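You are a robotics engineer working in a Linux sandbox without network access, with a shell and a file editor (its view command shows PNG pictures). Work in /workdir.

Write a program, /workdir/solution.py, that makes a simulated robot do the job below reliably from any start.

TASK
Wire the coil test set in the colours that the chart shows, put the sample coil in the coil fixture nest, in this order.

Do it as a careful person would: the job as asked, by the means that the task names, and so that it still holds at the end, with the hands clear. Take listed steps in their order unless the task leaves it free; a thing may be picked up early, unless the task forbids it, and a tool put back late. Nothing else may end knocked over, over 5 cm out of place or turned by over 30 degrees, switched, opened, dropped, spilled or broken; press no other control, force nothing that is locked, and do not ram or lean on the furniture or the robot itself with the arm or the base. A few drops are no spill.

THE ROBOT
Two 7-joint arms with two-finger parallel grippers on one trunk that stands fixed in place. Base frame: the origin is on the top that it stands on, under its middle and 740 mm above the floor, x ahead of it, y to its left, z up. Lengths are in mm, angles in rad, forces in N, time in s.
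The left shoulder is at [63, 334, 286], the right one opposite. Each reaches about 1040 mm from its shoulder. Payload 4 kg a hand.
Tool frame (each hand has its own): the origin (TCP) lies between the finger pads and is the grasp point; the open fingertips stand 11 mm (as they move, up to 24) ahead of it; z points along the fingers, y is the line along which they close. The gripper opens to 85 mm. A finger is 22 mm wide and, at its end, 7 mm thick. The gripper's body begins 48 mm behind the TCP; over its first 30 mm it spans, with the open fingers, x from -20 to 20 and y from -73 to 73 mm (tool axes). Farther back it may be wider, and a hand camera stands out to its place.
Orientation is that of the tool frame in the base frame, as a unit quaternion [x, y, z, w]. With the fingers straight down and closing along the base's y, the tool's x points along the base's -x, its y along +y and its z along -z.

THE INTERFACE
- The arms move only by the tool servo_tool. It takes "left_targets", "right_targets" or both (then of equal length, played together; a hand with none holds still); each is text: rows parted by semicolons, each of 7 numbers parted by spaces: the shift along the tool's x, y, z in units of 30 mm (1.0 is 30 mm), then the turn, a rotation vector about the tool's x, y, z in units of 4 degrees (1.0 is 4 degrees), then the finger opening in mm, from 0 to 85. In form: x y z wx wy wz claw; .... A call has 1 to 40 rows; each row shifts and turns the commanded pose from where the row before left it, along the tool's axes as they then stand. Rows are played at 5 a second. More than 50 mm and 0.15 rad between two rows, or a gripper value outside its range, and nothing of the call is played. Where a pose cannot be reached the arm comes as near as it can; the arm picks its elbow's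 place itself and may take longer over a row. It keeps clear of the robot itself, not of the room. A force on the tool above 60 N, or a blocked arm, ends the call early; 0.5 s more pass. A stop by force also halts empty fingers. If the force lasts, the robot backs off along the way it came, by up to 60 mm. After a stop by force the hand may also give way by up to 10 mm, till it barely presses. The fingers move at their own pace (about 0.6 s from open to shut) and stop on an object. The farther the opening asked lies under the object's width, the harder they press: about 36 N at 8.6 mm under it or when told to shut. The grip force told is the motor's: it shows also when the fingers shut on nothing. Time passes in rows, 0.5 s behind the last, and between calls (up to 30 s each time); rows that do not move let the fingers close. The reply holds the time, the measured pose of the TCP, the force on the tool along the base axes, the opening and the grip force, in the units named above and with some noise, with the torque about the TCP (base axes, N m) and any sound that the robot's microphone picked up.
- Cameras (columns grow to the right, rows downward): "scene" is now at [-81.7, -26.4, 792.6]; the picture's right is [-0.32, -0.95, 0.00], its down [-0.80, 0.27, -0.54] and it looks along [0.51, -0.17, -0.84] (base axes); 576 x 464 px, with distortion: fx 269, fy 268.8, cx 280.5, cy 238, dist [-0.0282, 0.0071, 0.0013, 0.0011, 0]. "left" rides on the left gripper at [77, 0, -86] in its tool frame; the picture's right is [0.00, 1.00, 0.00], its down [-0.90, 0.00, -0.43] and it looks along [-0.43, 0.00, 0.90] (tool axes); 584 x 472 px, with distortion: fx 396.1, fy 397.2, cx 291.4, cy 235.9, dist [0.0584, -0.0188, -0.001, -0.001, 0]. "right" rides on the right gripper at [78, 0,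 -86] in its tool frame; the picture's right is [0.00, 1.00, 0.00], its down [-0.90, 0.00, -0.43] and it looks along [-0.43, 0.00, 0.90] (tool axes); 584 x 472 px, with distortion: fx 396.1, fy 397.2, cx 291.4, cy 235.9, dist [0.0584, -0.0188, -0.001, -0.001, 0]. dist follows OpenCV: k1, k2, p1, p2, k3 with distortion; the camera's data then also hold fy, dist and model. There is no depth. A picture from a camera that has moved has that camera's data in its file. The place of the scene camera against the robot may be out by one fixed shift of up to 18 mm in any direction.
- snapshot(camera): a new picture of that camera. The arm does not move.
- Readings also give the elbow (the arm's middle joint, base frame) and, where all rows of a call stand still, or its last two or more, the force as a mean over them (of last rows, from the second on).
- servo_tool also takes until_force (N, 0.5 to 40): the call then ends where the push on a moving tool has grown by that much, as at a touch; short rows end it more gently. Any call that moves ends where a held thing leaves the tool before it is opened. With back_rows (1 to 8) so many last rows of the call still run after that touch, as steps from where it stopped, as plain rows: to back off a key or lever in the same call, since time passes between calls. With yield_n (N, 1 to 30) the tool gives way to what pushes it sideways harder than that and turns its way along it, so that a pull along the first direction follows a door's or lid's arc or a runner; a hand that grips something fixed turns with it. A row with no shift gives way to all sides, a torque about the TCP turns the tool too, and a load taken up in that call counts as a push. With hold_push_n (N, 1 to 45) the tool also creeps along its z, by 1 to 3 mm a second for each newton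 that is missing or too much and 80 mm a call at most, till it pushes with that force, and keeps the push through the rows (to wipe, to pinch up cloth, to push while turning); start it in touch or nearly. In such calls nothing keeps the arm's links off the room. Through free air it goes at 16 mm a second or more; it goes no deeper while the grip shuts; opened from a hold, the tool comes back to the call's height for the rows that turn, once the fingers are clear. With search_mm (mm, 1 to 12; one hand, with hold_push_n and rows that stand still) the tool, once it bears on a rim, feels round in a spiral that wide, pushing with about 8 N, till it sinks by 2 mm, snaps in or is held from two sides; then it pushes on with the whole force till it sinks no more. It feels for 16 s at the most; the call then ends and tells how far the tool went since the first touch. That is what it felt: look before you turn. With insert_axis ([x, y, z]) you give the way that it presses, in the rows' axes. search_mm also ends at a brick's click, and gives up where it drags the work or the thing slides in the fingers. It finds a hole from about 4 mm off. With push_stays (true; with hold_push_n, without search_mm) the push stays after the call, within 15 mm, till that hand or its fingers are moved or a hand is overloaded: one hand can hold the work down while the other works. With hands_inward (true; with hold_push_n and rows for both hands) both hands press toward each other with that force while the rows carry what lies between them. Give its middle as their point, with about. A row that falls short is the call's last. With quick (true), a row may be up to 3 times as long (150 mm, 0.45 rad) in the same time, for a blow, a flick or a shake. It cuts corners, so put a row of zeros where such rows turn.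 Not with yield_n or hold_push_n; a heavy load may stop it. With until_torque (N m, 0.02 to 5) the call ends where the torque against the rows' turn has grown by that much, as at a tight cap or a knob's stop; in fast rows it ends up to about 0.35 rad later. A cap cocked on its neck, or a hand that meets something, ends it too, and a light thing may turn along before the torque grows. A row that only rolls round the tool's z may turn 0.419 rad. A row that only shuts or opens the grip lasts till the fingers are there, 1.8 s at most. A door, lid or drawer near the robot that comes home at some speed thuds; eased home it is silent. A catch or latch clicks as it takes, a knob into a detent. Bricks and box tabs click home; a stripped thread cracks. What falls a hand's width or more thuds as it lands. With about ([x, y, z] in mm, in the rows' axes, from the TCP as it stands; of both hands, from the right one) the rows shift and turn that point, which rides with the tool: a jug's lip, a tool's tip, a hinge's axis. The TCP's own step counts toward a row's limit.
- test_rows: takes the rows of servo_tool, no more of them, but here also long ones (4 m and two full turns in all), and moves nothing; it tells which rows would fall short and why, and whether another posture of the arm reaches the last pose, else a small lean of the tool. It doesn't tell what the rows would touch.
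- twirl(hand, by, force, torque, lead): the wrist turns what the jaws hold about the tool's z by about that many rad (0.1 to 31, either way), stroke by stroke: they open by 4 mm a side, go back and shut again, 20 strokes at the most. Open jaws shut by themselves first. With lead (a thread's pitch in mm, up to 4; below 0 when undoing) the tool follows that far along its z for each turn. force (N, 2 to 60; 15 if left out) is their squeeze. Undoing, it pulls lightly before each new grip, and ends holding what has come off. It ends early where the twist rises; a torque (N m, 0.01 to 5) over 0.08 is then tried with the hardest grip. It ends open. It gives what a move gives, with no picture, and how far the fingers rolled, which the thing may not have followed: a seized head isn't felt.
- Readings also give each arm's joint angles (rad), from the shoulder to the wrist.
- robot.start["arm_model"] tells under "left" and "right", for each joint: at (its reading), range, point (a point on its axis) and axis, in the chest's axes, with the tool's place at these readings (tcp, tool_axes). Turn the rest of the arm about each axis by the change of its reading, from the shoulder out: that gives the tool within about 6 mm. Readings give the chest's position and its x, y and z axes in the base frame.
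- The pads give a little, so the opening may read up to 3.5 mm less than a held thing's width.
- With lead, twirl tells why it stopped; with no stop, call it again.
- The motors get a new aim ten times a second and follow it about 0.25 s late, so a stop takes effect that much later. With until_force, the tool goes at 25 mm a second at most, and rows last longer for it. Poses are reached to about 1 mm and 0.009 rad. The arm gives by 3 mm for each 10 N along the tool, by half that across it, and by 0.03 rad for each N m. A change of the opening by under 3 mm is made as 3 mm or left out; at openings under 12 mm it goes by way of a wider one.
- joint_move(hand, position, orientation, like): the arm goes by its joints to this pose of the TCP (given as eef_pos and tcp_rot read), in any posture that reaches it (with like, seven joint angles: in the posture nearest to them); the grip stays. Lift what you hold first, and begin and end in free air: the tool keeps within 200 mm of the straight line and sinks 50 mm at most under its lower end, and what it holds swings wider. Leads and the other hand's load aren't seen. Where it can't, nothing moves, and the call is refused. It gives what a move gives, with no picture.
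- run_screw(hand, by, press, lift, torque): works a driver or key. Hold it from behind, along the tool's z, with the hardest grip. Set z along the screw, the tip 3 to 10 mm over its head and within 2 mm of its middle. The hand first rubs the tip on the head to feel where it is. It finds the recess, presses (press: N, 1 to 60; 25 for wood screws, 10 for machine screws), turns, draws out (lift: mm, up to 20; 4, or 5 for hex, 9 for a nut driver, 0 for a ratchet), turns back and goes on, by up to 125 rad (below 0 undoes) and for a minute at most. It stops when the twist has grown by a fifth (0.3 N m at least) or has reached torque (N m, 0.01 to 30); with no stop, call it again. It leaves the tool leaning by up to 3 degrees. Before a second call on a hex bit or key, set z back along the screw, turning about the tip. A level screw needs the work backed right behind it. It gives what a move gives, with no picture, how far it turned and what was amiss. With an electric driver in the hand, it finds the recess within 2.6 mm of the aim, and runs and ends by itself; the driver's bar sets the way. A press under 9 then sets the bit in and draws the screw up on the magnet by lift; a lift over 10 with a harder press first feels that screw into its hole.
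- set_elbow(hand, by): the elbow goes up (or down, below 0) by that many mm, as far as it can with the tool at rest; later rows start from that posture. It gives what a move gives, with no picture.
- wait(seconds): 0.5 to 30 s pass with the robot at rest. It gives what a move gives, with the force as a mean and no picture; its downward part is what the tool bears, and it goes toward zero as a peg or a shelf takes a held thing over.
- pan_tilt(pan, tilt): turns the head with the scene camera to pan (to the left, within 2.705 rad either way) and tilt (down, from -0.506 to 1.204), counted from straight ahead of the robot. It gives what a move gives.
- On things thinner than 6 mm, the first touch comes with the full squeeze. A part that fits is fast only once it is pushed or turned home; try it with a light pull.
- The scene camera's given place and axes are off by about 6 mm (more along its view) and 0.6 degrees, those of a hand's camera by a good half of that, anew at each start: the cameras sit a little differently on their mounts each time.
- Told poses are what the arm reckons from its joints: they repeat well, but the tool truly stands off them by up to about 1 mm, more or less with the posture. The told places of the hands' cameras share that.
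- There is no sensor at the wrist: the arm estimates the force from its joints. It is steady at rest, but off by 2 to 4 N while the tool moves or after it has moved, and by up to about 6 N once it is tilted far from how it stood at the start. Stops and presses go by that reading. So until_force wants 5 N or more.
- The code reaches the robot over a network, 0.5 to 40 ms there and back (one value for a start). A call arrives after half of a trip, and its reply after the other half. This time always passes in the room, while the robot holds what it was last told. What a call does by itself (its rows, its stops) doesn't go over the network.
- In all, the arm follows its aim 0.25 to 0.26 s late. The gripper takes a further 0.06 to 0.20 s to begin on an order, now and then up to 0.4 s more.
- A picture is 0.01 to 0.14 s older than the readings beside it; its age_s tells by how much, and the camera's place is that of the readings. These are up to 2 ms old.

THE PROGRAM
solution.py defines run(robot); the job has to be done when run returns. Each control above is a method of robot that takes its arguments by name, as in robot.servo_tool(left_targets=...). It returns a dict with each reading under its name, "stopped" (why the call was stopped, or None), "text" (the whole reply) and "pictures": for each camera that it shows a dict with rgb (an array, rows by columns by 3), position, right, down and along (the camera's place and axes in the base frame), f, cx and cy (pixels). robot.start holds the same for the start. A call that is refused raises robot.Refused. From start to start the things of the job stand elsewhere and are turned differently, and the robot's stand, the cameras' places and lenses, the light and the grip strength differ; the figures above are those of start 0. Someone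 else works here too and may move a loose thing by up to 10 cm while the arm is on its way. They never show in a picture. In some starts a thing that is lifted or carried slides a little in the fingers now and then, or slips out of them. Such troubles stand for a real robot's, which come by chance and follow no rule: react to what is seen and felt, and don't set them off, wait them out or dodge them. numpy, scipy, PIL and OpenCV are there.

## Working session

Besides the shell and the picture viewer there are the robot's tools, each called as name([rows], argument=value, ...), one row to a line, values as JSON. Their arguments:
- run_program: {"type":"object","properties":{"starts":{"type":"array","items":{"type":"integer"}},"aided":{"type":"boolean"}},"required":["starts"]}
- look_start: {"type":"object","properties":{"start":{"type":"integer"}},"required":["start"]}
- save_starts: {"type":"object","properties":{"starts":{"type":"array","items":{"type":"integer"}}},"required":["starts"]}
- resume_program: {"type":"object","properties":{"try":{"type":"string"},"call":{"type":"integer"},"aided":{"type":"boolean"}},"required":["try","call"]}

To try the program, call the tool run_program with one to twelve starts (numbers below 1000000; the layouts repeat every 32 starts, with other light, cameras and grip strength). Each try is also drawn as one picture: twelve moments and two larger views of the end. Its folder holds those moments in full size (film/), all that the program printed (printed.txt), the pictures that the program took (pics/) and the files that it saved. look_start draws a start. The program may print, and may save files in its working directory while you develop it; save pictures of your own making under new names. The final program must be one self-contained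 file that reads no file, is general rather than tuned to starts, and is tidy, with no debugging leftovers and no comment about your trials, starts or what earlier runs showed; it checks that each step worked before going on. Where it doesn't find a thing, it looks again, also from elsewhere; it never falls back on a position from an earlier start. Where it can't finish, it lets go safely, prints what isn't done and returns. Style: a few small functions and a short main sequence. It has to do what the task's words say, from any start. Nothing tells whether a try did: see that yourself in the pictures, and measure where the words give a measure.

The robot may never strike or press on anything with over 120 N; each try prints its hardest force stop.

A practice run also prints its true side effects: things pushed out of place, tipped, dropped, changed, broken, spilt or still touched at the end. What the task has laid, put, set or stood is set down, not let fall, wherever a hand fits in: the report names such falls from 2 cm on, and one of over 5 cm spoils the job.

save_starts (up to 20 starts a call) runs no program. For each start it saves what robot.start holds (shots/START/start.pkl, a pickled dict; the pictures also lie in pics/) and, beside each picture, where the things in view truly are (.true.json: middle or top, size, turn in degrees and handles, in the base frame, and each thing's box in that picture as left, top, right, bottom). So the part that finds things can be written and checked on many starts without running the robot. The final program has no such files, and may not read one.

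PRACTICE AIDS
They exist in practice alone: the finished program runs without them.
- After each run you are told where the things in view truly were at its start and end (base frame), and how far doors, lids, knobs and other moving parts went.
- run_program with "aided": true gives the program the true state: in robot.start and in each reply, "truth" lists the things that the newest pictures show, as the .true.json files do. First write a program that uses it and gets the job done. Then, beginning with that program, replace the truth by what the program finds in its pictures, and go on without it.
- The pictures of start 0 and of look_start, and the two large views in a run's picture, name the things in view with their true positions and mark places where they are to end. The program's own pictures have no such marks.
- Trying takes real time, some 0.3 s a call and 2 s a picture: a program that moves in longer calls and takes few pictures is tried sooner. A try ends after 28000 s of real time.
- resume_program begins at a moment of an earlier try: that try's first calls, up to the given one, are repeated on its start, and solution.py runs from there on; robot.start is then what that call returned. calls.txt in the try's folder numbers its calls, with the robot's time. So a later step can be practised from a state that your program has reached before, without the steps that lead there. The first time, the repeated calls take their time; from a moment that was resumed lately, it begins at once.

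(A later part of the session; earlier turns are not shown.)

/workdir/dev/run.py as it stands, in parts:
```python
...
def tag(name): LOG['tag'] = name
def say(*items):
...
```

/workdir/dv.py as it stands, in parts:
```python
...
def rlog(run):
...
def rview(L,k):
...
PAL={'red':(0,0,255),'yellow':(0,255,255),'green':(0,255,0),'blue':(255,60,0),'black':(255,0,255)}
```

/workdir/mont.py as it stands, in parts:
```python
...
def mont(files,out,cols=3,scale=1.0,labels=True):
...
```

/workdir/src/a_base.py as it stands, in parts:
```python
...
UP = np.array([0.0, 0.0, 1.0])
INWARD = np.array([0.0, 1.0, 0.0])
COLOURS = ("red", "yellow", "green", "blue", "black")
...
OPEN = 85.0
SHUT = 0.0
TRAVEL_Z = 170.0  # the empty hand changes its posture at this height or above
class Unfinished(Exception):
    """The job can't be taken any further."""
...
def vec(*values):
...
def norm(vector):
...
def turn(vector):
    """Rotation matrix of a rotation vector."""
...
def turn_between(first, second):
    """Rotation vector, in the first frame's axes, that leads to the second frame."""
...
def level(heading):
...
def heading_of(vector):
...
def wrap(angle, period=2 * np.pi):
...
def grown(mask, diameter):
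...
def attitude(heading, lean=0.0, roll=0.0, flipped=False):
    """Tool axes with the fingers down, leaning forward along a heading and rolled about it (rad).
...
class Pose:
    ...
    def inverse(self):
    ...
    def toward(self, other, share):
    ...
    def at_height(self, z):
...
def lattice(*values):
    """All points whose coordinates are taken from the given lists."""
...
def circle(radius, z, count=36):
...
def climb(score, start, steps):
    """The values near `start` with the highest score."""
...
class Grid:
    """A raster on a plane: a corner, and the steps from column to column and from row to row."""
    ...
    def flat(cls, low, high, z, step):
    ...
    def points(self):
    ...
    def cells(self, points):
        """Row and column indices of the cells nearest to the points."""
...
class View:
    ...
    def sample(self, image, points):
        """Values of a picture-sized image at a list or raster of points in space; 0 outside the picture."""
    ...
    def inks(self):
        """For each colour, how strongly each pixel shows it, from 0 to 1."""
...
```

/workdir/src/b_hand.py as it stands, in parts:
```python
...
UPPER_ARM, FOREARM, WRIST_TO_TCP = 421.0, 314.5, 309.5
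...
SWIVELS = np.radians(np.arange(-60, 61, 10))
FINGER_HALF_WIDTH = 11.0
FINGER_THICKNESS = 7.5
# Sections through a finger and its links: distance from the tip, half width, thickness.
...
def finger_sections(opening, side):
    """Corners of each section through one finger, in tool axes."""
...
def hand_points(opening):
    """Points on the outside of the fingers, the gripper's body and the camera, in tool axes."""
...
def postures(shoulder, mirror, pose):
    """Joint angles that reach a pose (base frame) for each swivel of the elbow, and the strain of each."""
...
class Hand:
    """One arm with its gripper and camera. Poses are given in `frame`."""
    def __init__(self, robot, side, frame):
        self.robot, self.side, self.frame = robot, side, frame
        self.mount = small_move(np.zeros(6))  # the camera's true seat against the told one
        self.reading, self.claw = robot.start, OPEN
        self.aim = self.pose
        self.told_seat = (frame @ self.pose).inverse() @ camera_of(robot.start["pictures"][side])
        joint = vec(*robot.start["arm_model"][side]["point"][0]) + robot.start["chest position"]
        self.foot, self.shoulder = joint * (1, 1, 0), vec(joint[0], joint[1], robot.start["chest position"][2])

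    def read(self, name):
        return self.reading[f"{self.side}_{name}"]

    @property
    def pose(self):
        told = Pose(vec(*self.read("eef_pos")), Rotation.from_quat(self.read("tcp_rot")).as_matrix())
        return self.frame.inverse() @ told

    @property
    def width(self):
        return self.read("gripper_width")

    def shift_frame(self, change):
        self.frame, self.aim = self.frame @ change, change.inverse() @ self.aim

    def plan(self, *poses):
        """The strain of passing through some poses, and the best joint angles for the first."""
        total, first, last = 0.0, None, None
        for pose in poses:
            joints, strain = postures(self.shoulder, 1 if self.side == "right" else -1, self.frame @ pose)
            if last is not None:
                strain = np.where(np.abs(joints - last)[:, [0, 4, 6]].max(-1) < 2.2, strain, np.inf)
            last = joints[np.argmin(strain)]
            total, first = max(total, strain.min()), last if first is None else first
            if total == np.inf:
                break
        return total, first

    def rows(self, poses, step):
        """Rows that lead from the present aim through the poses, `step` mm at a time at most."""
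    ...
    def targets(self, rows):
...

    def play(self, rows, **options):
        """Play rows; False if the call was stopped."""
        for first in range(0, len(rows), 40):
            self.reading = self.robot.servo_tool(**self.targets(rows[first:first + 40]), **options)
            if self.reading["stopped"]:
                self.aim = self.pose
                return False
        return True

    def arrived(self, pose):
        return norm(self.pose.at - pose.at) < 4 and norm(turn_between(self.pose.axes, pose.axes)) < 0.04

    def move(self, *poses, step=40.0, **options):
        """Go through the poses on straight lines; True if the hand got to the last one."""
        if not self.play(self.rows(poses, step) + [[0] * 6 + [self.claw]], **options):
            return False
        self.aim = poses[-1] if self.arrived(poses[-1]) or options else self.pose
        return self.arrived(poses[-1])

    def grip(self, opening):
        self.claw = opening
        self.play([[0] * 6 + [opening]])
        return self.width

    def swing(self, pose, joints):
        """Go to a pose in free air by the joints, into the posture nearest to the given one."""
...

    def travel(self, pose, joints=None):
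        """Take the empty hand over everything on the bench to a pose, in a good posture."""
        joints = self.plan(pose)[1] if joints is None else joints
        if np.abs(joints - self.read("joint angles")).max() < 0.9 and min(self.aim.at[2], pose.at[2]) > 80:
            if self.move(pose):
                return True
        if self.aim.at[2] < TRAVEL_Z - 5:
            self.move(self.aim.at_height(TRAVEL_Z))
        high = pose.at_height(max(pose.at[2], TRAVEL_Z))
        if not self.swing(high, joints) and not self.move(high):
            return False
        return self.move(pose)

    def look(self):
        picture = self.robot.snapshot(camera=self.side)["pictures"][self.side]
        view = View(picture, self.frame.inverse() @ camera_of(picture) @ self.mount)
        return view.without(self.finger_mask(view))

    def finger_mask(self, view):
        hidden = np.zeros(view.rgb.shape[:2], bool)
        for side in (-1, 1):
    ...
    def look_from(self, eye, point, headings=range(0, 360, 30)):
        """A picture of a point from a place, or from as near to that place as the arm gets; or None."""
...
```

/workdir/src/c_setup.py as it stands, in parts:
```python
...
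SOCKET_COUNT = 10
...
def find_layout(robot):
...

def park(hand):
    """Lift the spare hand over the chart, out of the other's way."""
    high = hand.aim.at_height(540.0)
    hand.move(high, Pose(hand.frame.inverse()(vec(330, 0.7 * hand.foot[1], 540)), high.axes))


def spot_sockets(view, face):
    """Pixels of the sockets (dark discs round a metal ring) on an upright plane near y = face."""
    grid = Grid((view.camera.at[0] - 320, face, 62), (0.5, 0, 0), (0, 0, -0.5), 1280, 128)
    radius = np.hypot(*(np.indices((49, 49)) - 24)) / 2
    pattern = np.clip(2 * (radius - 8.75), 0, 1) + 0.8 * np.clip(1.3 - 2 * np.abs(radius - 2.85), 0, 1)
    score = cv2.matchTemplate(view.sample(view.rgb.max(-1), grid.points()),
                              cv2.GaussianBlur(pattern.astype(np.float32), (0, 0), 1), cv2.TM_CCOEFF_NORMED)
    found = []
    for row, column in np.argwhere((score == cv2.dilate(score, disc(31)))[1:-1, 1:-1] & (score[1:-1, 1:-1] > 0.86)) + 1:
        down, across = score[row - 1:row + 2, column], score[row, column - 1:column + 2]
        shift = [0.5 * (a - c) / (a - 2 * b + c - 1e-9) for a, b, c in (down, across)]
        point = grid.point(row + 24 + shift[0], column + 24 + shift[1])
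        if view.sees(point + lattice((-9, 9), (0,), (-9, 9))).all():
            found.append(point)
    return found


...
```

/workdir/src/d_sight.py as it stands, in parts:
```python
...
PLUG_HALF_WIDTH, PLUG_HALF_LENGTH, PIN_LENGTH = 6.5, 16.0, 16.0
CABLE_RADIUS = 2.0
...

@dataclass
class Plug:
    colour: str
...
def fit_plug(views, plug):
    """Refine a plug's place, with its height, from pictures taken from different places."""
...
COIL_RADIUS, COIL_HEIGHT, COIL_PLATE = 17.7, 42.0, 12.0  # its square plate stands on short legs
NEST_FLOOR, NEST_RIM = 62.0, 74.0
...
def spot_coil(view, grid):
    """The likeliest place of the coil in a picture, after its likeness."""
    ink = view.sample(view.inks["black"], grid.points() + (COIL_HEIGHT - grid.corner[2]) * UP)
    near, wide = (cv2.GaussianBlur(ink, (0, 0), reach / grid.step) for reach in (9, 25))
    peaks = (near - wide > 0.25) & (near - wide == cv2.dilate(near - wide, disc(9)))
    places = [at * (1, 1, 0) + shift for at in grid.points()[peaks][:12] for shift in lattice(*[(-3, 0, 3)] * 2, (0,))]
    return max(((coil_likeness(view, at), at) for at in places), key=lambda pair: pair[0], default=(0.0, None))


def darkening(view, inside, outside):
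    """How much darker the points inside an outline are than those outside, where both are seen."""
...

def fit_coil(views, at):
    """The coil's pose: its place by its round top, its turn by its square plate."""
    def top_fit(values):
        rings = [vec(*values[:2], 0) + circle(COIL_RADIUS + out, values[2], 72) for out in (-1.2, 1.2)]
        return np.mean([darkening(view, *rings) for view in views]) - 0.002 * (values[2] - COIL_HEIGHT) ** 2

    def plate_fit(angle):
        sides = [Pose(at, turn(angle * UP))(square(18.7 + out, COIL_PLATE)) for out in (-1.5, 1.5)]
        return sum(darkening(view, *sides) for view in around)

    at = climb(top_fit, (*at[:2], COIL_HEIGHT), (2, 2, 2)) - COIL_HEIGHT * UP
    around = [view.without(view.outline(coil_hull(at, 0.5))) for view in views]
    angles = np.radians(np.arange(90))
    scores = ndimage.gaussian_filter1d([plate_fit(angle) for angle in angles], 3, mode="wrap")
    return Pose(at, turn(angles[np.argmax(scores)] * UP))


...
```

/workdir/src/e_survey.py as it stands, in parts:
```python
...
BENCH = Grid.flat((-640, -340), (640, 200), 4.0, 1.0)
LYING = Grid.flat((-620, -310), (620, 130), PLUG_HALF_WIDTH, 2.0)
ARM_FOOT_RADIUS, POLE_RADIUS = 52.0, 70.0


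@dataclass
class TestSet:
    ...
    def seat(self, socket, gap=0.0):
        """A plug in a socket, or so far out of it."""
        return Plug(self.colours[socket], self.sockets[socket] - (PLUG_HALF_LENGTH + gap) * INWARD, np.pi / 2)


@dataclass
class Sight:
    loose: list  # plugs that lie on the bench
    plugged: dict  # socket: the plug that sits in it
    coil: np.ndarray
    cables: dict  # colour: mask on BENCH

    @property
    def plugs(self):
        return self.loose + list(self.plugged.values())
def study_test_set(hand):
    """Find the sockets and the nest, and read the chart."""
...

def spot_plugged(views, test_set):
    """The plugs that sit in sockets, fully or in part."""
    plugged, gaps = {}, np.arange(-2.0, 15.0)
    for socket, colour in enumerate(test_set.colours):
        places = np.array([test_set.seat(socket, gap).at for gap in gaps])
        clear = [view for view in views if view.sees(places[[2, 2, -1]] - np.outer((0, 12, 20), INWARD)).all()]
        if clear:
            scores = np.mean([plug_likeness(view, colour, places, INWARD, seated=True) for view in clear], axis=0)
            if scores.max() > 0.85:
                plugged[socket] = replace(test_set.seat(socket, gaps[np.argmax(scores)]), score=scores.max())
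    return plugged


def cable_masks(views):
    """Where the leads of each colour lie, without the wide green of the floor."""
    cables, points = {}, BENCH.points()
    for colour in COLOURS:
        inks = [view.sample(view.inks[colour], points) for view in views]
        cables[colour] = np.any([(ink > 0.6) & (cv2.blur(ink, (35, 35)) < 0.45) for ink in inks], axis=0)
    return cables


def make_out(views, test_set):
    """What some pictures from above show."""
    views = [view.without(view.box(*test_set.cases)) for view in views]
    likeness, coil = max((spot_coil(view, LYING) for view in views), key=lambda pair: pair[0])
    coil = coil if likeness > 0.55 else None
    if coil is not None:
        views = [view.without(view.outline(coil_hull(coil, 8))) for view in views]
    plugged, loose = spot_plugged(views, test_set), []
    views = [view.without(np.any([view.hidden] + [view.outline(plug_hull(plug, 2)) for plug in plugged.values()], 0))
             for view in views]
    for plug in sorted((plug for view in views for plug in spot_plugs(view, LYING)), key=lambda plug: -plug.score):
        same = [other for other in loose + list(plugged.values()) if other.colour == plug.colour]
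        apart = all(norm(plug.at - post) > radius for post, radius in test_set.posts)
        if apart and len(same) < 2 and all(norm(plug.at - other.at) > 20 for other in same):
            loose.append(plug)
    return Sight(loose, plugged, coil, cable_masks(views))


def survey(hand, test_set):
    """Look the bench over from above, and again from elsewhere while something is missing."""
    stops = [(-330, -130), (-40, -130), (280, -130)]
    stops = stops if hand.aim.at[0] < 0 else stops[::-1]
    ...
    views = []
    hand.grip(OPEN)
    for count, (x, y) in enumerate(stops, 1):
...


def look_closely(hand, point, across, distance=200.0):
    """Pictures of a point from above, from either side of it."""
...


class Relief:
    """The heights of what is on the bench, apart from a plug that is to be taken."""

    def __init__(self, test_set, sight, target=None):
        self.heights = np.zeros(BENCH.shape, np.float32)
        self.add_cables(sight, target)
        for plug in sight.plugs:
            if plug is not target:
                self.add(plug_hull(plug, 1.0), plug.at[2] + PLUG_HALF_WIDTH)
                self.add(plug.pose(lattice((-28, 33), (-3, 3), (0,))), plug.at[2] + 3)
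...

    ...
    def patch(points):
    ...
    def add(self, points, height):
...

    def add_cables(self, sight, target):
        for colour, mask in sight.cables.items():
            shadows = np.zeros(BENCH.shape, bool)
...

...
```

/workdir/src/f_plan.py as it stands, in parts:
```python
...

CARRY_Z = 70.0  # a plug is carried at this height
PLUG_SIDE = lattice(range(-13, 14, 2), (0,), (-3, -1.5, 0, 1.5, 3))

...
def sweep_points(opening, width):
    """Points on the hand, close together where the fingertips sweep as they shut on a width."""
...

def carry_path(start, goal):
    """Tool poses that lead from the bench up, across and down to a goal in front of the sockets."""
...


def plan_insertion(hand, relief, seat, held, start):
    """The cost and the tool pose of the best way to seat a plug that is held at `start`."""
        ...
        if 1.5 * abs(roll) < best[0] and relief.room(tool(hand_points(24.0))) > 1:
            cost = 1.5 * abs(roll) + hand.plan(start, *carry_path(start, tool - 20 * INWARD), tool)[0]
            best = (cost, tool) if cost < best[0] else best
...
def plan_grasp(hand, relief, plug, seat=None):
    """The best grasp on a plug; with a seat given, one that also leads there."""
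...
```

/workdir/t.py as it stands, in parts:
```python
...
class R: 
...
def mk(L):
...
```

```bash
cd /workdir; python3 - <<'E'
import re
def sub(f,a,b,cnt=1):
    s=open(f).read(); assert a in s,(f,a); open(f,'w').write(s.replace(a,b,cnt))
f='src/b_hand.py'
sub(f,'''        self.reading, self.claw = robot.start, OPEN
''','''        self.reading, self.claw = robot.start, OPEN
        self.pops = 0  # how often a plug was heard to come out
''')
sub(f,'''    def shift_frame(self''','''    @property
    def force(self):
        return vec(*self.reading.get(f"{self.side}_mean force", self.read("force"))) @ self.frame.axes

    def heard(self, sound):
        return sound in self.reading.get("heard", "")

    def shift_frame(self''')
sub(f,'''            joints, strain = postures(self.shoulder, 1 if self.side == "right" else -1, self.frame @ pose)
''','''            joints, strain = postures(self.shoulder, 1 if self.side == "right" else -1, self.frame @ pose)
            corners = (self.frame @ pose)(HAND_CORNERS) - self.foot
            if np.any(norm(corners[:, :2]) < np.where(corners[:, 2] > 180, 90, 60)):  # the arm's own column
                strain += np.inf
''')
sub(f,'''FINGER_HALF_WIDTH = 11.0
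''','''HAND_CORNERS = np.vstack([lattice((0,), (-25, 25), (20,)), lattice((0,), (-65, 0, 65), (-60,)), (95, 0, -90)])
FINGER_HALF_WIDTH = 11.0
''')
s=open(f).read()
a=s.index('    def play(self'); b=s.index('    def grip(self')
s=s[:a]+'''    def play(self, rows, **options):
        """Play rows; False if the call was stopped or fell short."""
        for first in range(0, len(rows), 40):
            self.reading = self.robot.servo_tool(**self.targets(rows[first:first + 40]), **options)
            self.pops += self.heard("pop")
            if self.reading["stopped"] or "out of reach" in self.reading["text"]:
                self.aim = self.pose
                return False
        return True

    def arrived(self, pose):
        return norm(self.pose.at - pose.at) < 4 and norm(turn_between(self.pose.axes, pose.axes)) < 0.04

    def move(self, *poses, step=40.0, **options):
        """Go through the poses on straight lines; True if nothing cut the move short."""
        if not self.play(self.rows(poses, step) + [[0] * 6 + [self.claw]] * 2, **options):
            return self.arrived(poses[-1]) and not options
        self.aim = poses[-1]
        return True

'''+s[b:]
a=s.index('    def travel(self'); b=s.index('    def look(self')
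s=s[:a]+'''    def travel(self, pose, joints=None):
        """Take the empty hand over everything on the bench to a pose, in a good posture."""
        joints = self.plan(pose)[1] if joints is None else joints
        if np.abs(joints - self.read("joint angles")).max() < 0.9 and min(self.aim.at[2], pose.at[2]) > 80:
            if self.move(pose):
                return True
        if self.aim.at[2] < TRAVEL_Z - 5:
            self.move(self.aim.at_height(TRAVEL_Z))
        high = pose.at_height(max(pose.at[2], TRAVEL_Z))
        if self.swing(high, joints) or self.rest() and (self.swing(high, joints) or self.move(high)):
            return self.arrived(pose) or self.move(pose)
        return False

    def rest(self):
        """Go to a place in free air from which the arm can set out in any direction."""
        pose = self.frame.inverse() @ Pose(self.foot * (1, 0.85, 0) + (350, 0, 300),
                                           attitude(-np.sign(self.foot[1]) * np.pi / 2))
        return self.swing(pose, self.plan(pose)[1]) or self.move(pose)

'''+s[b:]
open(f,'w').write(s)

f='src/c_setup.py'
s=open(f).read()
a=s.index('def park(hand)'); b=s.index('def spot_sockets')
s=s[:a]+'''def park(hand):
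    """Lift the spare hand over the chart to its own side, out of the other's way."""
    hand.move(hand.aim.at_height(440.0))
    place = hand.frame.inverse()(hand.foot + (260, 0, 440))
    if not hand.travel(min((Pose(place, attitude(heading, 0.2)) for heading in np.radians(range(0, 360, 45))),
                           key=lambda pose: hand.plan(pose)[0])):
        raise Unfinished("the spare hand is in the way")


'''+s[b:]
open(f,'w').write(s)
E
cat > src/g_wire.py <<'E'


# ---------------------------------------------------------------- handling plugs

PLUG_WIDTHS, CABLE_WIDTHS = (11.0, 14.8), (1.0, 9.0)  # what the shut fingers read on them
HARDEST_PUSH = 36.0


def pinch(hand, tool, opening, widths):
    """Come down on a thing and shut the fingers; True if they hold something of the right width."""
    hover = tool + 70 * UP
    if not hand.travel(hover, hand.plan(hover, tool)[1]):
        return False
    hand.grip(opening)
    if hand.move(tool + 16 * UP):
        hand.aim = hand.pose
        if not hand.move(tool, until_force=8):
            hand.move(hand.aim + 1.5 * UP)
    near = norm(hand.pose.at - tool.at) < 5
    if near and widths[0] < hand.grip(SHUT) < widths[1]:
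        return True
    say("no grip", hand.pose.at - tool.at, hand)
    let_go(hand, opening)
    return False


def let_go(hand, opening):
    hand.grip(opening)
    hand.move(hand.aim + 15 * UP, hand.aim + 75 * UP, step=20)


def take_plug(hand, test_set, sight, plug, seat, limit):
    """Look at a plug from close by and take it, if a grasp costs under `limit`; its pose in tool axes, or None."""
    tag("close")
    views = look_closely(hand, plug.at, level(plug.heading + np.pi / 2))
    near = make_out(views, test_set)
    seen = [other for other in near.loose if other.colour == plug.colour and norm(other.at - plug.at) < 20]
    if not seen:
        say("not seen", plug)
        return None
    plug = fit_plug(views, seen[0])
    others = [other for other in near.loose + sight.loose if other.colour != plug.colour or norm(other.at - plug.at) > 20]
    near = Sight([plug] + others, sight.plugged, sight.coil if near.coil is None else near.coil, near.cables)
    grasp = plan_grasp(hand, Relief(test_set, near, plug), plug, seat)
    say("grasp", plug, grasp, hand)
    return grasp.held if grasp.cost < limit and pinch(hand, grasp.tool, grasp.opening, PLUG_WIDTHS) else None


def press_home(hand, goal, rest):
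    """Push a plug whose pin is in its socket, step by step, straight and free of side loads.

    `rest` is the force that the hand read in free air. True if the plug snapped in or is up against the face.
    """
    for _ in range(16):
        load = hand.force - rest
        if hand.heard("snap") or -load[1] > HARDEST_PUSH:
            break
        straight = hand.aim.axes @ turn(0.7 * turn_between(hand.pose.axes, goal.axes))
        if not hand.move(Pose(hand.aim.at + 3.5 * INWARD + load * (0.3, 0, 0.3), straight)):
            break
    home = hand.heard("snap") or -load[1] > HARDEST_PUSH and abs(hand.pose.at[1] - goal.at[1] - 1) < 3
    say("press", home, _, hand.pose.at - goal.at, load, hand)
    hand.move(Pose(hand.pose.at, goal.axes))
    return home


def insert(hand, goal):
    """From in front of the socket, feel for it with the held plug and push the plug home."""
    before, rest = hand.pose, hand.force
    for search in (6, 11):
        hand.play([[0] * 6 + [SHUT]] * 10, hold_push_n=12, search_mm=search,
                  insert_axis=(INWARD @ hand.aim.axes).tolist())
        hand.aim = hand.pose
        say("search", hand.pose.at - goal.at, hand.reading.get(f"the {hand.side} tool went since the first touch"), hand)
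        if hand.heard("snap") or "sank" in (hand.reading["stopped"] or "") and press_home(hand, goal, rest):
            return True
        hand.move(hand.aim - 18 * INWARD, before, step=10)
    return False


def lay_down(hand, relief, held):
    """Lay the held plug on a free spot near by and let go of it."""
    plug, free = hand.aim @ held, relief.clearance()
    spots = [Plug("", plug.at * (1, 1, 0) + shift, heading_of(plug.axes[:, 0]))
             for shift in lattice(range(-150, 151, 15), range(-150, 61, 15), (PLUG_HALF_WIDTH + 1,))]
    spots.sort(key=lambda spot: norm(spot.at - plug.at) / 12 - free[BENCH.cells(spot.pose(PLUG_LINE))].min())
    for tool in (tool_at(spot, held) for spot in spots[:60]):
        if relief.room(tool(hand_points(24.0))) > -4 and hand.plan(hand.aim, tool)[0] < np.inf:
            hand.move(tool.at_height(max(hand.aim.at[2], 50)), until_force=12)
            break
    hand.move(hand.aim - ((hand.aim @ held).at[2] - PLUG_HALF_WIDTH - 1) * UP, until_force=7)
    say("laid down", (hand.aim @ held).at, hand)
    let_go(hand, 24.0)


def plug_in(hand, test_set, sight, plug, socket, limit):
    """Take a loose plug to its socket; True if it went home."""
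    seat, relief = test_set.seat(socket), Relief(test_set, sight, plug)
    held = take_plug(hand, test_set, sight, plug, seat, limit)
    if held is None:
        return False
    _, goal = plan_insertion(hand, relief, seat, held, hand.aim)
    if goal is not None:
        way = carry_path(hand.aim, goal - STAND_OFF * INWARD, reel_pose(hand, test_set, sight, socket, held, goal))
        carried = hand.move(*way, until_force=12)
        say("carried", carried, way[1].at, hand)
        tag("held"); hand.look()
        if carried and hand.width > PLUG_WIDTHS[0] and insert(hand, goal):
            let_go(hand, 24.0)
            return True
    if hand.width > PLUG_WIDTHS[0]:
        lay_down(hand, relief, held)
    else:
        let_go(hand, 24.0)
    return False


def press_again(hand, test_set, sight, socket):
    """Take a plug that sits in its socket and push it home."""
    plug = sight.plugged[socket]
    grasp = plan_grasp(hand, Relief(test_set, sight, plug), plug)
    if grasp.cost == np.inf or not pinch(hand, grasp.tool, grasp.opening + 4, PLUG_WIDTHS):
        return False
    home = press_home(hand, tool_at(test_set.seat(socket), grasp.held), hand.force * (0, 1, 0))
    let_go(hand, 24.0)
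    return home


def tug(hand, test_set, sight, track, socket):
    """Draw a plug that can't be taken to a free spot, by its cable; True if the cable was moved."""
    relief = Relief(test_set, sight, without=test_set.colours[socket])
    start, end = plan_tug(hand, relief, track, test_set.seat(socket).at)
    say("tug", socket, len(track), track[0], None if start is None else (start.at, end.at))
    if start is None or not pinch(hand, start, CABLE_OPENING, CABLE_WIDTHS):
        return False
    moved = hand.move(start + TUG_LIFT * UP, end + TUG_LIFT * UP, end + 8 * UP, until_force=9)
    say("tugged", moved, hand)
    let_go(hand, CABLE_OPENING)
    return True


# ---------------------------------------------------------------- wiring

TUG_COST = 3.0  # a grasp that costs more than this is worse than a tug at the cable


def open_jobs(test_set, sight):
    """Each empty socket with the loose plug that belongs in it, or None where that plug isn't seen."""
    for colour in COLOURS:
        plugs = sorted((plug for plug in sight.loose if plug.colour == colour), key=lambda plug: plug.at[0])
        sockets = [k for k, wanted in enumerate(test_set.colours) if wanted == colour and k not in sight.plugged]
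        if len(plugs) < len(sockets):
            left = plugs and trace_cable(sight, plugs[0])[-1, 0] < plugs[0].at[0]
            plugs = [None] + plugs if left else plugs + [None]
        yield from zip(sockets, plugs)


def turn_in_order(test_set, sight, socket):
    """How late a socket should come, so that the leads don't hook into each other or cover plugs.

    A lead that is begun is finished. The leads go from right to left, each starting with its outer socket.
    """
    own, other = test_set.sockets[[socket, test_set.mate(socket)], 0] - test_set.sockets[:, 0].mean()
    if test_set.mate(socket) in sight.plugged:
        return -8.0
    return (abs(own + other) / 100 if abs(own) < abs(other) else 0.0) - (own + other) / 300


def next_job(hand, test_set, sight, misses):
    """The socket to work on next, and its plug."""
    choices = []
    for socket, plug in open_jobs(test_set, sight):
        cost = plan_grasp(hand, Relief(test_set, sight, plug), plug, test_set.seat(socket)).cost if plug else np.inf
        delay = min(cost, TUG_COST + (plug is None) * 6) + turn_in_order(test_set, sight, socket) + 2 * misses[socket]
        choices.append((delay, socket, plug, cost))
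    return min(choices, key=lambda choice: choice[0])[1:]


def track_to(sight, colour, plug):
    """The course of a cable from a plug on; where that plug isn't seen, as found from the other end."""
    if plug:
        return trace_cable(sight, plug)
    ends = [other for other in sight.plugs if other.colour == colour]
    return trace_cable(sight, ends[0])[::-1] if ends else np.zeros((1, 3))


def wire(hand, test_set):
    """Put all plugs into their sockets; returns the last sight of the bench."""
    misses, tugs, home = np.zeros(SOCKET_COUNT), np.zeros(SOCKET_COUNT), set()
    for _ in range(32):
        tag("survey")
        sight = survey(hand, test_set, home)
        say("survey", sight, hand)
        seated = {socket for socket in home if socket in sight.plugged and test_set.gap(sight.plugged[socket]) < 5}
        home, hand.pops = set() if hand.pops > len(home - seated) else seated, 0
        if len(home) == SOCKET_COUNT:
            return sight
        doubtful = [socket for socket in sight.plugged if socket not in home and misses[socket] < 6]
        for socket in doubtful:
            misses[socket] += 1
            home |= {socket} if press_again(hand, test_set, sight, socket) else set()
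        if doubtful:
            continue
        if len(sight.plugged) == SOCKET_COUNT:
            break
        socket, plug, cost = next_job(hand, test_set, sight, misses + tugs)
        say("job", socket, plug, cost)
        limit = TUG_COST + 2 * (tugs[socket] - misses[socket])
        if cost > limit:
            tugs[socket] += 1
            if tug(hand, test_set, sight, track_to(sight, test_set.colours[socket], plug), socket) or cost == np.inf:
                continue
        if plug_in(hand, test_set, sight, plug, socket, max(limit, cost) + 1):
            home.add(socket)
        else:
            misses[socket] += 1
    raise Unfinished(f"only {len(home)} of the {SOCKET_COUNT} plugs are home, and the coil isn't in its nest")
E
python3 - <<'E'
def sub(f,a,b,cnt=1):
    s=open(f).read(); assert a in s,(f,a); open(f,'w').write(s.replace(a,b,cnt))
f='/workdir/src/e_survey.py'
sub(f,'''ARM_FOOT_RADIUS, POLE_RADIUS = 52.0, 70.0
''','''ARM_FOOT_RADIUS, POLE_RADIUS = 52.0, 70.0
WORK_AREA = vec(-400, -262, 0), vec(400, -50, 0)  # corners of the part of the bench where plugs are laid
''')
sub(f,'''np.pi / 2)


@dataclass
class Sight''','''np.pi / 2)

    def gap(self, plug):
        return -PLUG_HALF_LENGTH - plug.at[1]

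    def mate(self, socket):
        """The socket for the other end of the same lead."""
        return next(k for k, colour in enumerate(self.colours) if colour == self.colours[socket] and k != socket)


@dataclass
class Sight''')
sub(f,'''def spot_plugged(views, test_set):
    """The plugs that sit in sockets, fully or in part."""''','''def spot_plugged(views, test_set, home):
    """The plugs that sit in sockets, fully or in part; less is asked of those that were put there."""''')
sub(f,'if scores.max() > 0.85:','if scores.max() > (0.55 if socket in home else 0.85):')
sub(f,'def make_out(views, test_set):','def make_out(views, test_set, home=()):')
sub(f,'''for view in views), key=lambda pair: pair[0])
    coil =''','''for view in views), key=lambda pair: pair[0], default=(0, None))
    coil =''')
sub(f,'spot_plugged(views, test_set), []','spot_plugged(views, test_set, home), []')
sub(f,'''        inks = [view.sample(view.inks[colour], points) for view in views]
''','''        inks = [np.zeros(BENCH.shape)] + [view.sample(view.inks[colour], points) for view in views]
''')
s=open(f).read()
a=s.index('def survey('); b=s.index('def look_closely')
s=s[:a]+'''def trace_cable(sight, plug):
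    """Points 5 mm apart from a plug's middle along its cable, as far as that can be followed."""
    ink = cv2.GaussianBlur(np.float32(grown(sight.cables[plug.colour], 3)), (0, 0), 1.5)
    track, heading = list(plug.pose(lattice(range(0, -26, -5), (0,), (0,)))), plug.heading + np.pi
    kinks, bends = lattice(np.linspace(-0.3, 0.3, 13), np.linspace(-0.15, 0.15, 9)).T[..., None]
    turns = kinks + bends * np.arange(8)
    while len(track) < 105:
        arcs = track[-1] + np.cumsum(5 * np.stack([np.cos(heading + turns), np.sin(heading + turns), 0 * turns], -1), 1)
        scores = ink[BENCH.cells(arcs)].mean(-1) - (kinks ** 2 + 4 * bends ** 2)[:, 0]
        best = np.argmax(scores)
        if scores[best] < 0.2:
            break
        track.append(arcs[best, 0])
        heading += turns[best, 0]
    return np.array(track) * (1, 1, 0)


def survey(hand, test_set, home):
    """Look the bench over from above, and again from elsewhere while something is missing."""
    stops = [(-300, -130), (0, -130), (300, -130)]
    stops = stops if hand.aim.at[0] < 0 else stops[::-1]
    stops += [(450, -50), (-450, -50), (430, -220), (-430, -220), (140, -60), (-170, -60), (0, -240)]
    views = []
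    hand.grip(OPEN)
    for count, (x, y) in enumerate(stops, 1):
        view = hand.look_from(vec(x, y, 420), vec(x, y, 0), range(0, 360, 90 if count <= 3 else 30))
        views += [view] if view else []
        if count in (3, 5, 7, len(stops)):
            sight = make_out(views, test_set, home)
            if len(sight.plugs) == SOCKET_COUNT and sight.coil is not None:
                break
    return sight


'''+s[b:]
s=s.replace('''    """The heights of what is on the bench, apart from a plug that is to be taken."""

    def __init__(self, test_set, sight, target=None):
        self.heights = np.zeros(BENCH.shape, np.float32)
        self.add_cables(sight, target)
        for plug in sight.plugs:
            if plug is not target:
''','''    """The heights of what is on the bench, without a plug that is to be taken or the loose parts of one lead."""

    def __init__(self, test_set, sight, target=None, without=None):
        self.heights = np.zeros(BENCH.shape, np.float32)
        self.add_cables({colour: mask for colour, mask in sight.cables.items() if colour != without}, sight, target)
        for plug in sight.plugs:
            if plug is not target and (plug.colour != without or plug not in sight.loose):
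''').replace('''    def add_cables(self, sight, target):
        for colour, mask in sight.cables.items():''','''    def add_cables(self, cables, sight, target):
        for colour, mask in cables.items():''')
s+='''
    def clearance(self):
        """How far each spot of the work area is from anything, up to 30 mm; tall things count as wider."""
        taken = (self.heights > 0) | grown(self.heights > 30, 45) | ~self.patch(lattice(*np.transpose(WORK_AREA)))
        return np.minimum(ndimage.distance_transform_edt(~taken) * BENCH.step, 30.0)
'''
open(f,'w').write(s)
sub('/workdir/src/d_sight.py','''@dataclass
class Plug''','''@dataclass(eq=False)
class Plug''')

f='/workdir/src/f_plan.py'
sub(f,'''CARRY_Z = 70.0  # a plug is carried at this height
''','''CARRY_Z = 88.0  # the hand carries a plug at this height
STAND_OFF = PIN_LENGTH + 9  # from this far out a plug feels for its socket
LEAD_LENGTH = 520.0
CABLE_OPENING, TUG_LIFT = 18.0, 20.0
PLUG_LINE = lattice((-20, 0, 20), (0,), (0,))
''')
s=open(f).read()
a=s.index('def carry_path('); b=s.index('def plan_insertion')
s=s[:a]+'''def carry_path(start, goal, peak=None):
    """Tool poses that lead from the bench up, across (by way of a peak, if given) and down to a goal."""
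    first, last = (pose.at_height(CARRY_Z) for pose in (start, goal - 40 * INWARD))
    across = [first.toward(last, share) for share in (0.25, 0.5, 0.75)] if peak is None else [
        peak, peak.toward(last, 0.33), peak.toward(last, 0.67)]
    return [first, *across, last, goal - 12 * INWARD, goal]


def reel_pose(hand, test_set, sight, socket, held, goal):
    """A high pose for the held plug that draws its other end out from under the wired leads, where that is needed.

    Left there, the other end would later hook its lead into one that is plugged in far away.
    """
    mate, places = test_set.mate(socket), test_set.sockets[:, 0]
    side = np.sign(places[mate] - places[socket])
    spans = [side * (places[k] + places[test_set.mate(k)] - places[socket] - places[mate]) / 2
             for k in sight.plugged if test_set.mate(k) in sight.plugged]
    if mate in sight.plugged or max(spans, default=0) < 280:
        return None
    best, plug = (np.inf, None), hand.aim @ held
    for out, y, share, pitch in product((-60, 0, 60, 120), (-120, -190), (0, 0.5), (-20, 0, 20, 40)):
        reach = abs(places[mate] - places[socket]) + out + 140
        at = vec(places[socket] - side * out, y, np.clip((LEAD_LENGTH - reach) / 0.65, CARRY_Z, 360))
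        heading = heading_of(plug.axes[:, 0]) + share * wrap(np.pi / 2 - heading_of(plug.axes[:, 0]))
        peak = tool_at(Plug("", at, heading, np.radians(pitch)), held)
        cost = at[2] / 150 + abs(pitch - 20) / 60 + hand.plan(hand.aim, *carry_path(hand.aim, goal, peak)[:5])[0]
        best = (cost, peak) if cost < best[0] else best
    return best[1]


'''+s[b:]
s=s.replace('carry_path(start, tool - 20 * INWARD), tool)','carry_path(start, tool - STAND_OFF * INWARD), tool)')
s+='''

def cable_grasps(relief, track):
    """Ways to pinch a cable that lies along a track: cost, index on the track, the way along it, and tool pose."""
    for k in range(10, min(len(track) - 3, 56), 2):
        heading = heading_of(track[k + 2] - track[k - 2])
        for lean, roll, flipped in product((0, 20, -20, 40, -40), (0, 20, -20), (False, True)):
            axes = attitude(heading, np.radians(lean), np.radians(roll), flipped)
            tips = np.vstack([finger_sections(2 * CABLE_RADIUS, side)[0] for side in (-1, 1)]) @ axes.T
            lowest = tips[tips[:, 2] < tips[:, 2].min() + 4].mean(0)
            tool = Pose(track[k] - (lowest[0], lowest[1], tips[:, 2].min() - 0.3), axes)
            if relief.room(tool(sweep_points(CABLE_OPENING, 8.0))) > -1.5:
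                yield k / 20 + abs(lean) / 40 + abs(roll) / 15, k, heading, tool


def plan_tug(hand, relief, track, seat):
    """Tool poses for the start and the end of a pull at a cable that brings its plug to a free spot."""
    free, tugs = relief.clearance(), []
    for cost, k, heading, tool in sorted(cable_grasps(relief, track), key=lambda grasp: grasp[0]):
        cost += hand.plan(tool)[0] if sum(k == other[1] for other in tugs) == 0 else np.inf
        for steps, angle in product((12, 18, 24, 32), np.radians(range(-75, 76, 25))) if cost < np.inf else ():
            way = np.vstack([track[:k], track[k] + np.outer(5 * np.arange(steps + 1), level(heading + angle))])
            gain = free[BENCH.cells(way[steps - 4:steps + 5])].min() / 6 - norm(way[steps] - seat) / 200
            if np.all(np.clip(way[-1], *WORK_AREA) == way[-1]):
                tugs.append((cost + steps / 30 + angle ** 2 / 2 - gain, k, tool, tool + (way[-1] - track[k])))
    for _, _, start, end in sorted(tugs, key=lambda tug: tug[0])[:200]:
        path = [start.toward(end, share) + TUG_LIFT * UP for share in (0.25, 0.5, 0.75)] + [end + 8 * UP]
        if min(relief.room(pose(hand_points(CABLE_OPENING))) for pose in path) > 0 and hand.plan(start, *path)[0] < np.inf:
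            return start, end
    return None, None
'''
open(f,'w').write(s)
E
cat > src/h_coil.py <<'E'


# ---------------------------------------------------------------- the coil

COIL_WIDTHS, COIL_OPENING = (29.0, 38.0), 52.0
COIL_GRIP = 36.0  # the grasp point's height over the coil's feet


def measure_coil(hand, test_set, guess):
    """The coil's pose from close by, on the bench or in the nest; None if it doesn't stand near the guess."""
    views = look_closely(hand, guess + 25 * UP, INWARD, 190.0)
    area = Grid.flat(guess - 130, guess + 130, guess[2], 2.0)
    likeness, at = max((spot_coil(view, area) for view in views), key=lambda pair: pair[0], default=(0.0, None))
    say("coil likeness", float(likeness), at)
    return fit_coil(views, at) if likeness > 0.5 else None


def nest_path(test_set, tool, goal):
    """Tool poses that carry the coil low over the bench, up the fixture's face and over the nest."""
    base = (test_set.nest - goal.at)[2]
    low, high = (goal.at_height(z - base) for z in (50, NEST_RIM + 8))
    return [tool.at_height(high.at[2])] + [tool.at_height(high.at[2]).toward(high, share) for share in (0.33, 0.67, 1)]


def plan_coil(hand, test_set, relief, coil):
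    """The tool poses that take the coil and set it in the nest with its plate square to the rim."""
    best = np.inf, None, None
    for lean, heading, flipped in product(range(0, 61, 10), range(0, 360, 15), (False, True)):
        tool = Pose(coil.at + COIL_GRIP * UP, attitude(np.radians(heading), np.radians(lean), 0.0, flipped))
        room = min(relief.room(tool(hand_points(opening))) for opening in (COIL_OPENING, 35.0))
        cost = lean / 30 + max(4 - room, 0) / 2
        if room < 0.5 or cost + hand.plan(tool)[0] >= best[0]:
            continue
        for quarter in range(4):
            goal = Pose(test_set.nest, turn(quarter * np.pi / 2 * UP)) @ coil.inverse() @ tool
            total = (cost + norm(turn_between(tool.axes, goal.axes)) / 3
                     + hand.plan(tool, *nest_path(test_set, tool, goal), goal)[0])
            if total < best[0] and goal((0, 0, -WRIST_TO_TCP))[1] < 130:
                best = total, tool, goal
    return best[1:]


def set_in_nest(hand, goal):
    """Lower the held coil till it bears; where that is on the rim, try again a little aside."""
    for shift in ((0, 0, 0), (3, 0, 0), (-3, 0, 0)):
        aside = goal + vec(*shift) @ attitude(heading_of(goal.axes[:, 1]) + np.pi / 2).T
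        hand.move(aside + 9 * UP, until_force=8)
        hand.aim = hand.pose
        hand.move(aside - 12 * UP, step=3, until_force=6)
        say("lowered", hand.pose.at - goal.at, hand)
        if hand.pose.at[2] < goal.at[2] + 2.5:
            break
    hand.move(hand.pose)


def in_nest(test_set, coil):
    return norm(coil.at - test_set.nest) < 4 and abs(wrap(heading_of(coil.axes[:, 0]), np.pi / 2)) < 0.17


def place_coil(hand, test_set, sight):
    """Put the coil in the nest, and see that it stands there."""
    tag("coil")
    coil = None if sight.coil is None else measure_coil(hand, test_set, sight.coil)
    for _ in range(6):
        if coil is None:
            sight = survey(hand, test_set, set(sight.plugged))
            coil = None if sight.coil is None else measure_coil(hand, test_set, sight.coil)
            continue
        tool, goal = plan_coil(hand, test_set, Relief(test_set, replace(sight, coil=None)), coil)
        say("coil", coil.at, np.degrees(heading_of(coil.axes[:, 0])), None if tool is None else (tool.axes[:, 2], goal.axes[:, 2]))
        if tool is None:
            break
        if not pinch(hand, tool, COIL_OPENING, COIL_WIDTHS):
            coil = measure_coil(hand, test_set, coil.at)
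            continue
        tag("coil held"); hand.look()
        hand.move(*nest_path(test_set, tool, goal), until_force=12)
        say("over nest", hand); hand.look()
        if hand.width > COIL_WIDTHS[0]:
            set_in_nest(hand, goal)
        hand.look()
        let_go(hand, COIL_OPENING)
        hand.grip(OPEN)
        tag("coil placed")
        coil = measure_coil(hand, test_set, test_set.nest)
        say("placed", None if coil is None else (coil.at - test_set.nest, np.degrees(heading_of(coil.axes[:, 0]))))
        if coil is not None and in_nest(test_set, coil):
            return
    raise Unfinished("the coil isn't in its nest")
E
cat > src/z_main.py <<'E'


def run(robot):
    try:
        frame = find_layout(robot)
        hand, spare = (Hand(robot, side, frame) for side in ("right", "left")[::1 if frame.axes[0, 0] > 0 else -1])
        park(spare)
        test_set = study_test_set(hand)
        say("set", test_set)
        sight = wire(hand, test_set)
        place_coil(hand, test_set, sight)
        print("The test set is wired and the coil is in its nest.")
    except Unfinished as reason:
        print("Not done:", reason)
E
python3 - <<'E'
def sub(f,a,b,cnt=1):
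    s=open(f).read(); assert a in s,(f,a); open(f,'w').write(s.replace(a,b,cnt))
f='/workdir/src/d_sight.py'
sub(f,'''    ink = view.sample(view.inks["black"], grid.points() + (COIL_HEIGHT - grid.corner[2]) * UP)''','''    ink = view.sample(view.inks["black"], grid.points() + COIL_HEIGHT * UP)''')
sub(f,'''    """The likeliest place of the coil in a picture, after its likeness."""''','''    """The likeliest place of the coil on a grid's plane, after its likeness."""''')
sub(f,'places = [at * (1, 1, 0) + shift for','places = [at + shift for')
sub(f,'''        rings = [vec(*values[:2], 0) + circle(COIL_RADIUS + out, values[2], 72) for out in (-1.2, 1.2)]
        return np.mean([darkening(view, *rings) for view in views]) - 0.002 * (values[2] - COIL_HEIGHT) ** 2''','''        rings = [values + circle(COIL_RADIUS + out, COIL_HEIGHT, 72) for out in (-1.2, 1.2)]
        return np.mean([darkening(view, *rings) for view in views]) - 0.002 * (values[2] - guess[2]) ** 2''')
sub(f,'def fit_coil(views, at):','def fit_coil(views, guess):')
sub(f,'at = climb(top_fit, (*at[:2], COIL_HEIGHT), (2, 2, 2)) - COIL_HEIGHT * UP','at = climb(top_fit, guess, (2, 2, 2))')
f='/workdir/src/e_survey.py'
sub(f,'''LYING = Grid.flat((-620, -310), (620, 130), PLUG_HALF_WIDTH, 2.0)''','''STANDING, LYING = (Grid.flat((-620, -310), (620, 130), z, 2.0) for z in (0.0, PLUG_HALF_WIDTH))''')
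sub(f,'spot_coil(view, LYING)','spot_coil(view, STANDING)')
E
./build.sh dev/log.py dev/run.py; cat > t3.py <<'E'
from dv import *
import t
ims=[]
for run,sel in (('010_start2',None),('010_start8',None),('010_start12',None),('010_start17',None),('011_start5',-1),('011_start5',-22)):
    L=rlog(run)
    if sel is None: h,T=t.mk(L); vs=views(L,'survey')
    else:
        v=rview(L,len(L['views'])-1); h=Hand(t.R(L),v.d['side'],v.frame); T=TestSet(**L['extra']['set'])
        ks=[k for k,d in enumerate(L['views']) if d['tag']=='survey']; end=ks[sel]; ks=[k for k in ks if end-3<k<=end]; vs=[rview(L,k) for k in ks]
    S=make_out(vs,T)
    im=cv2.applyColorMap(np.uint8(np.sqrt(np.clip(Relief(T,S).heights/66,0,1))*255),cv2.COLORMAP_BONE)
    px=lambda p:np.int32(BENCH.cells(p)[::-1]).T.copy()
    out=[]; t0=time.time()
    for p in S.plugs:
        tr=trace_cable(S,p); cv2.polylines(im,[px(tr)],False,PAL[p.colour],1); out.append('%s%d'%(p.colour[:3],len(tr)))
    for k,p in open_jobs(T,S):
        g=plan_grasp(h,Relief(T,S,p),p,T.seat(k)).cost if p else np.inf
        if g>2:
            t1=time.time(); a,b=plan_tug(h,Relief(T,S,without=T.colours[k]),track_to(S,T.colours[k],p),T.seat(k).at); out.append('[tug%d %.1f %s %.1fs]'%(k,g,a is not None,time.time()-t1))
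            if a is not None: cv2.arrowedLine(im,tuple(px(a((0,0,23))).tolist()),tuple(px(b((0,0,23))).tolist()),PAL[T.colours[k]],2)
    print(run,len(vs),' '.join(out),round(time.time()-t0,1)); ims.append(im[400:20:-1,140:1100])
mont(ims,'v/a.png',2,1)
E
python3 t3.py
```

```text
010_start2 3 blu105 gre105 blu105 yel105 yel105 red105 red105 gre105 bla105 bla105 [tug1 inf True 0.2s] [tug6 inf False 0.2s] [tug8 3.5 False 0.2s] [tug0 2.6 True 0.2s] 2.7
010_start8 3 yel105 blu105 yel105 blu105 red105 gre105 red105 gre105 bla105 bla105 [tug1 2.1 True 0.2s] [tug7 inf False 0.2s] [tug0 2.8 True 0.2s] 2.2
010_start12 2 yel80 yel6 gre39 blu39 red50 bla51 red14 blu44 gre30 bla9 [tug6 inf False 0.1s] [tug0 2.8 True 0.2s] 1.9
010_start17 3 yel105 blu105 red105 gre105 blu105 yel105 red105 gre105 bla105 bla105 [tug3 inf True 0.1s] [tug8 inf True 0.2s] 2.1
011_start5 3 yel53 bla83 red68 red105 bla6 yel40 gre102 blu27 gre98 blu101 0.2
011_start5 3 yel105 yel105 gre105 gre105 bla82 red102 red101 bla21 blu101 blu100 0.5
```

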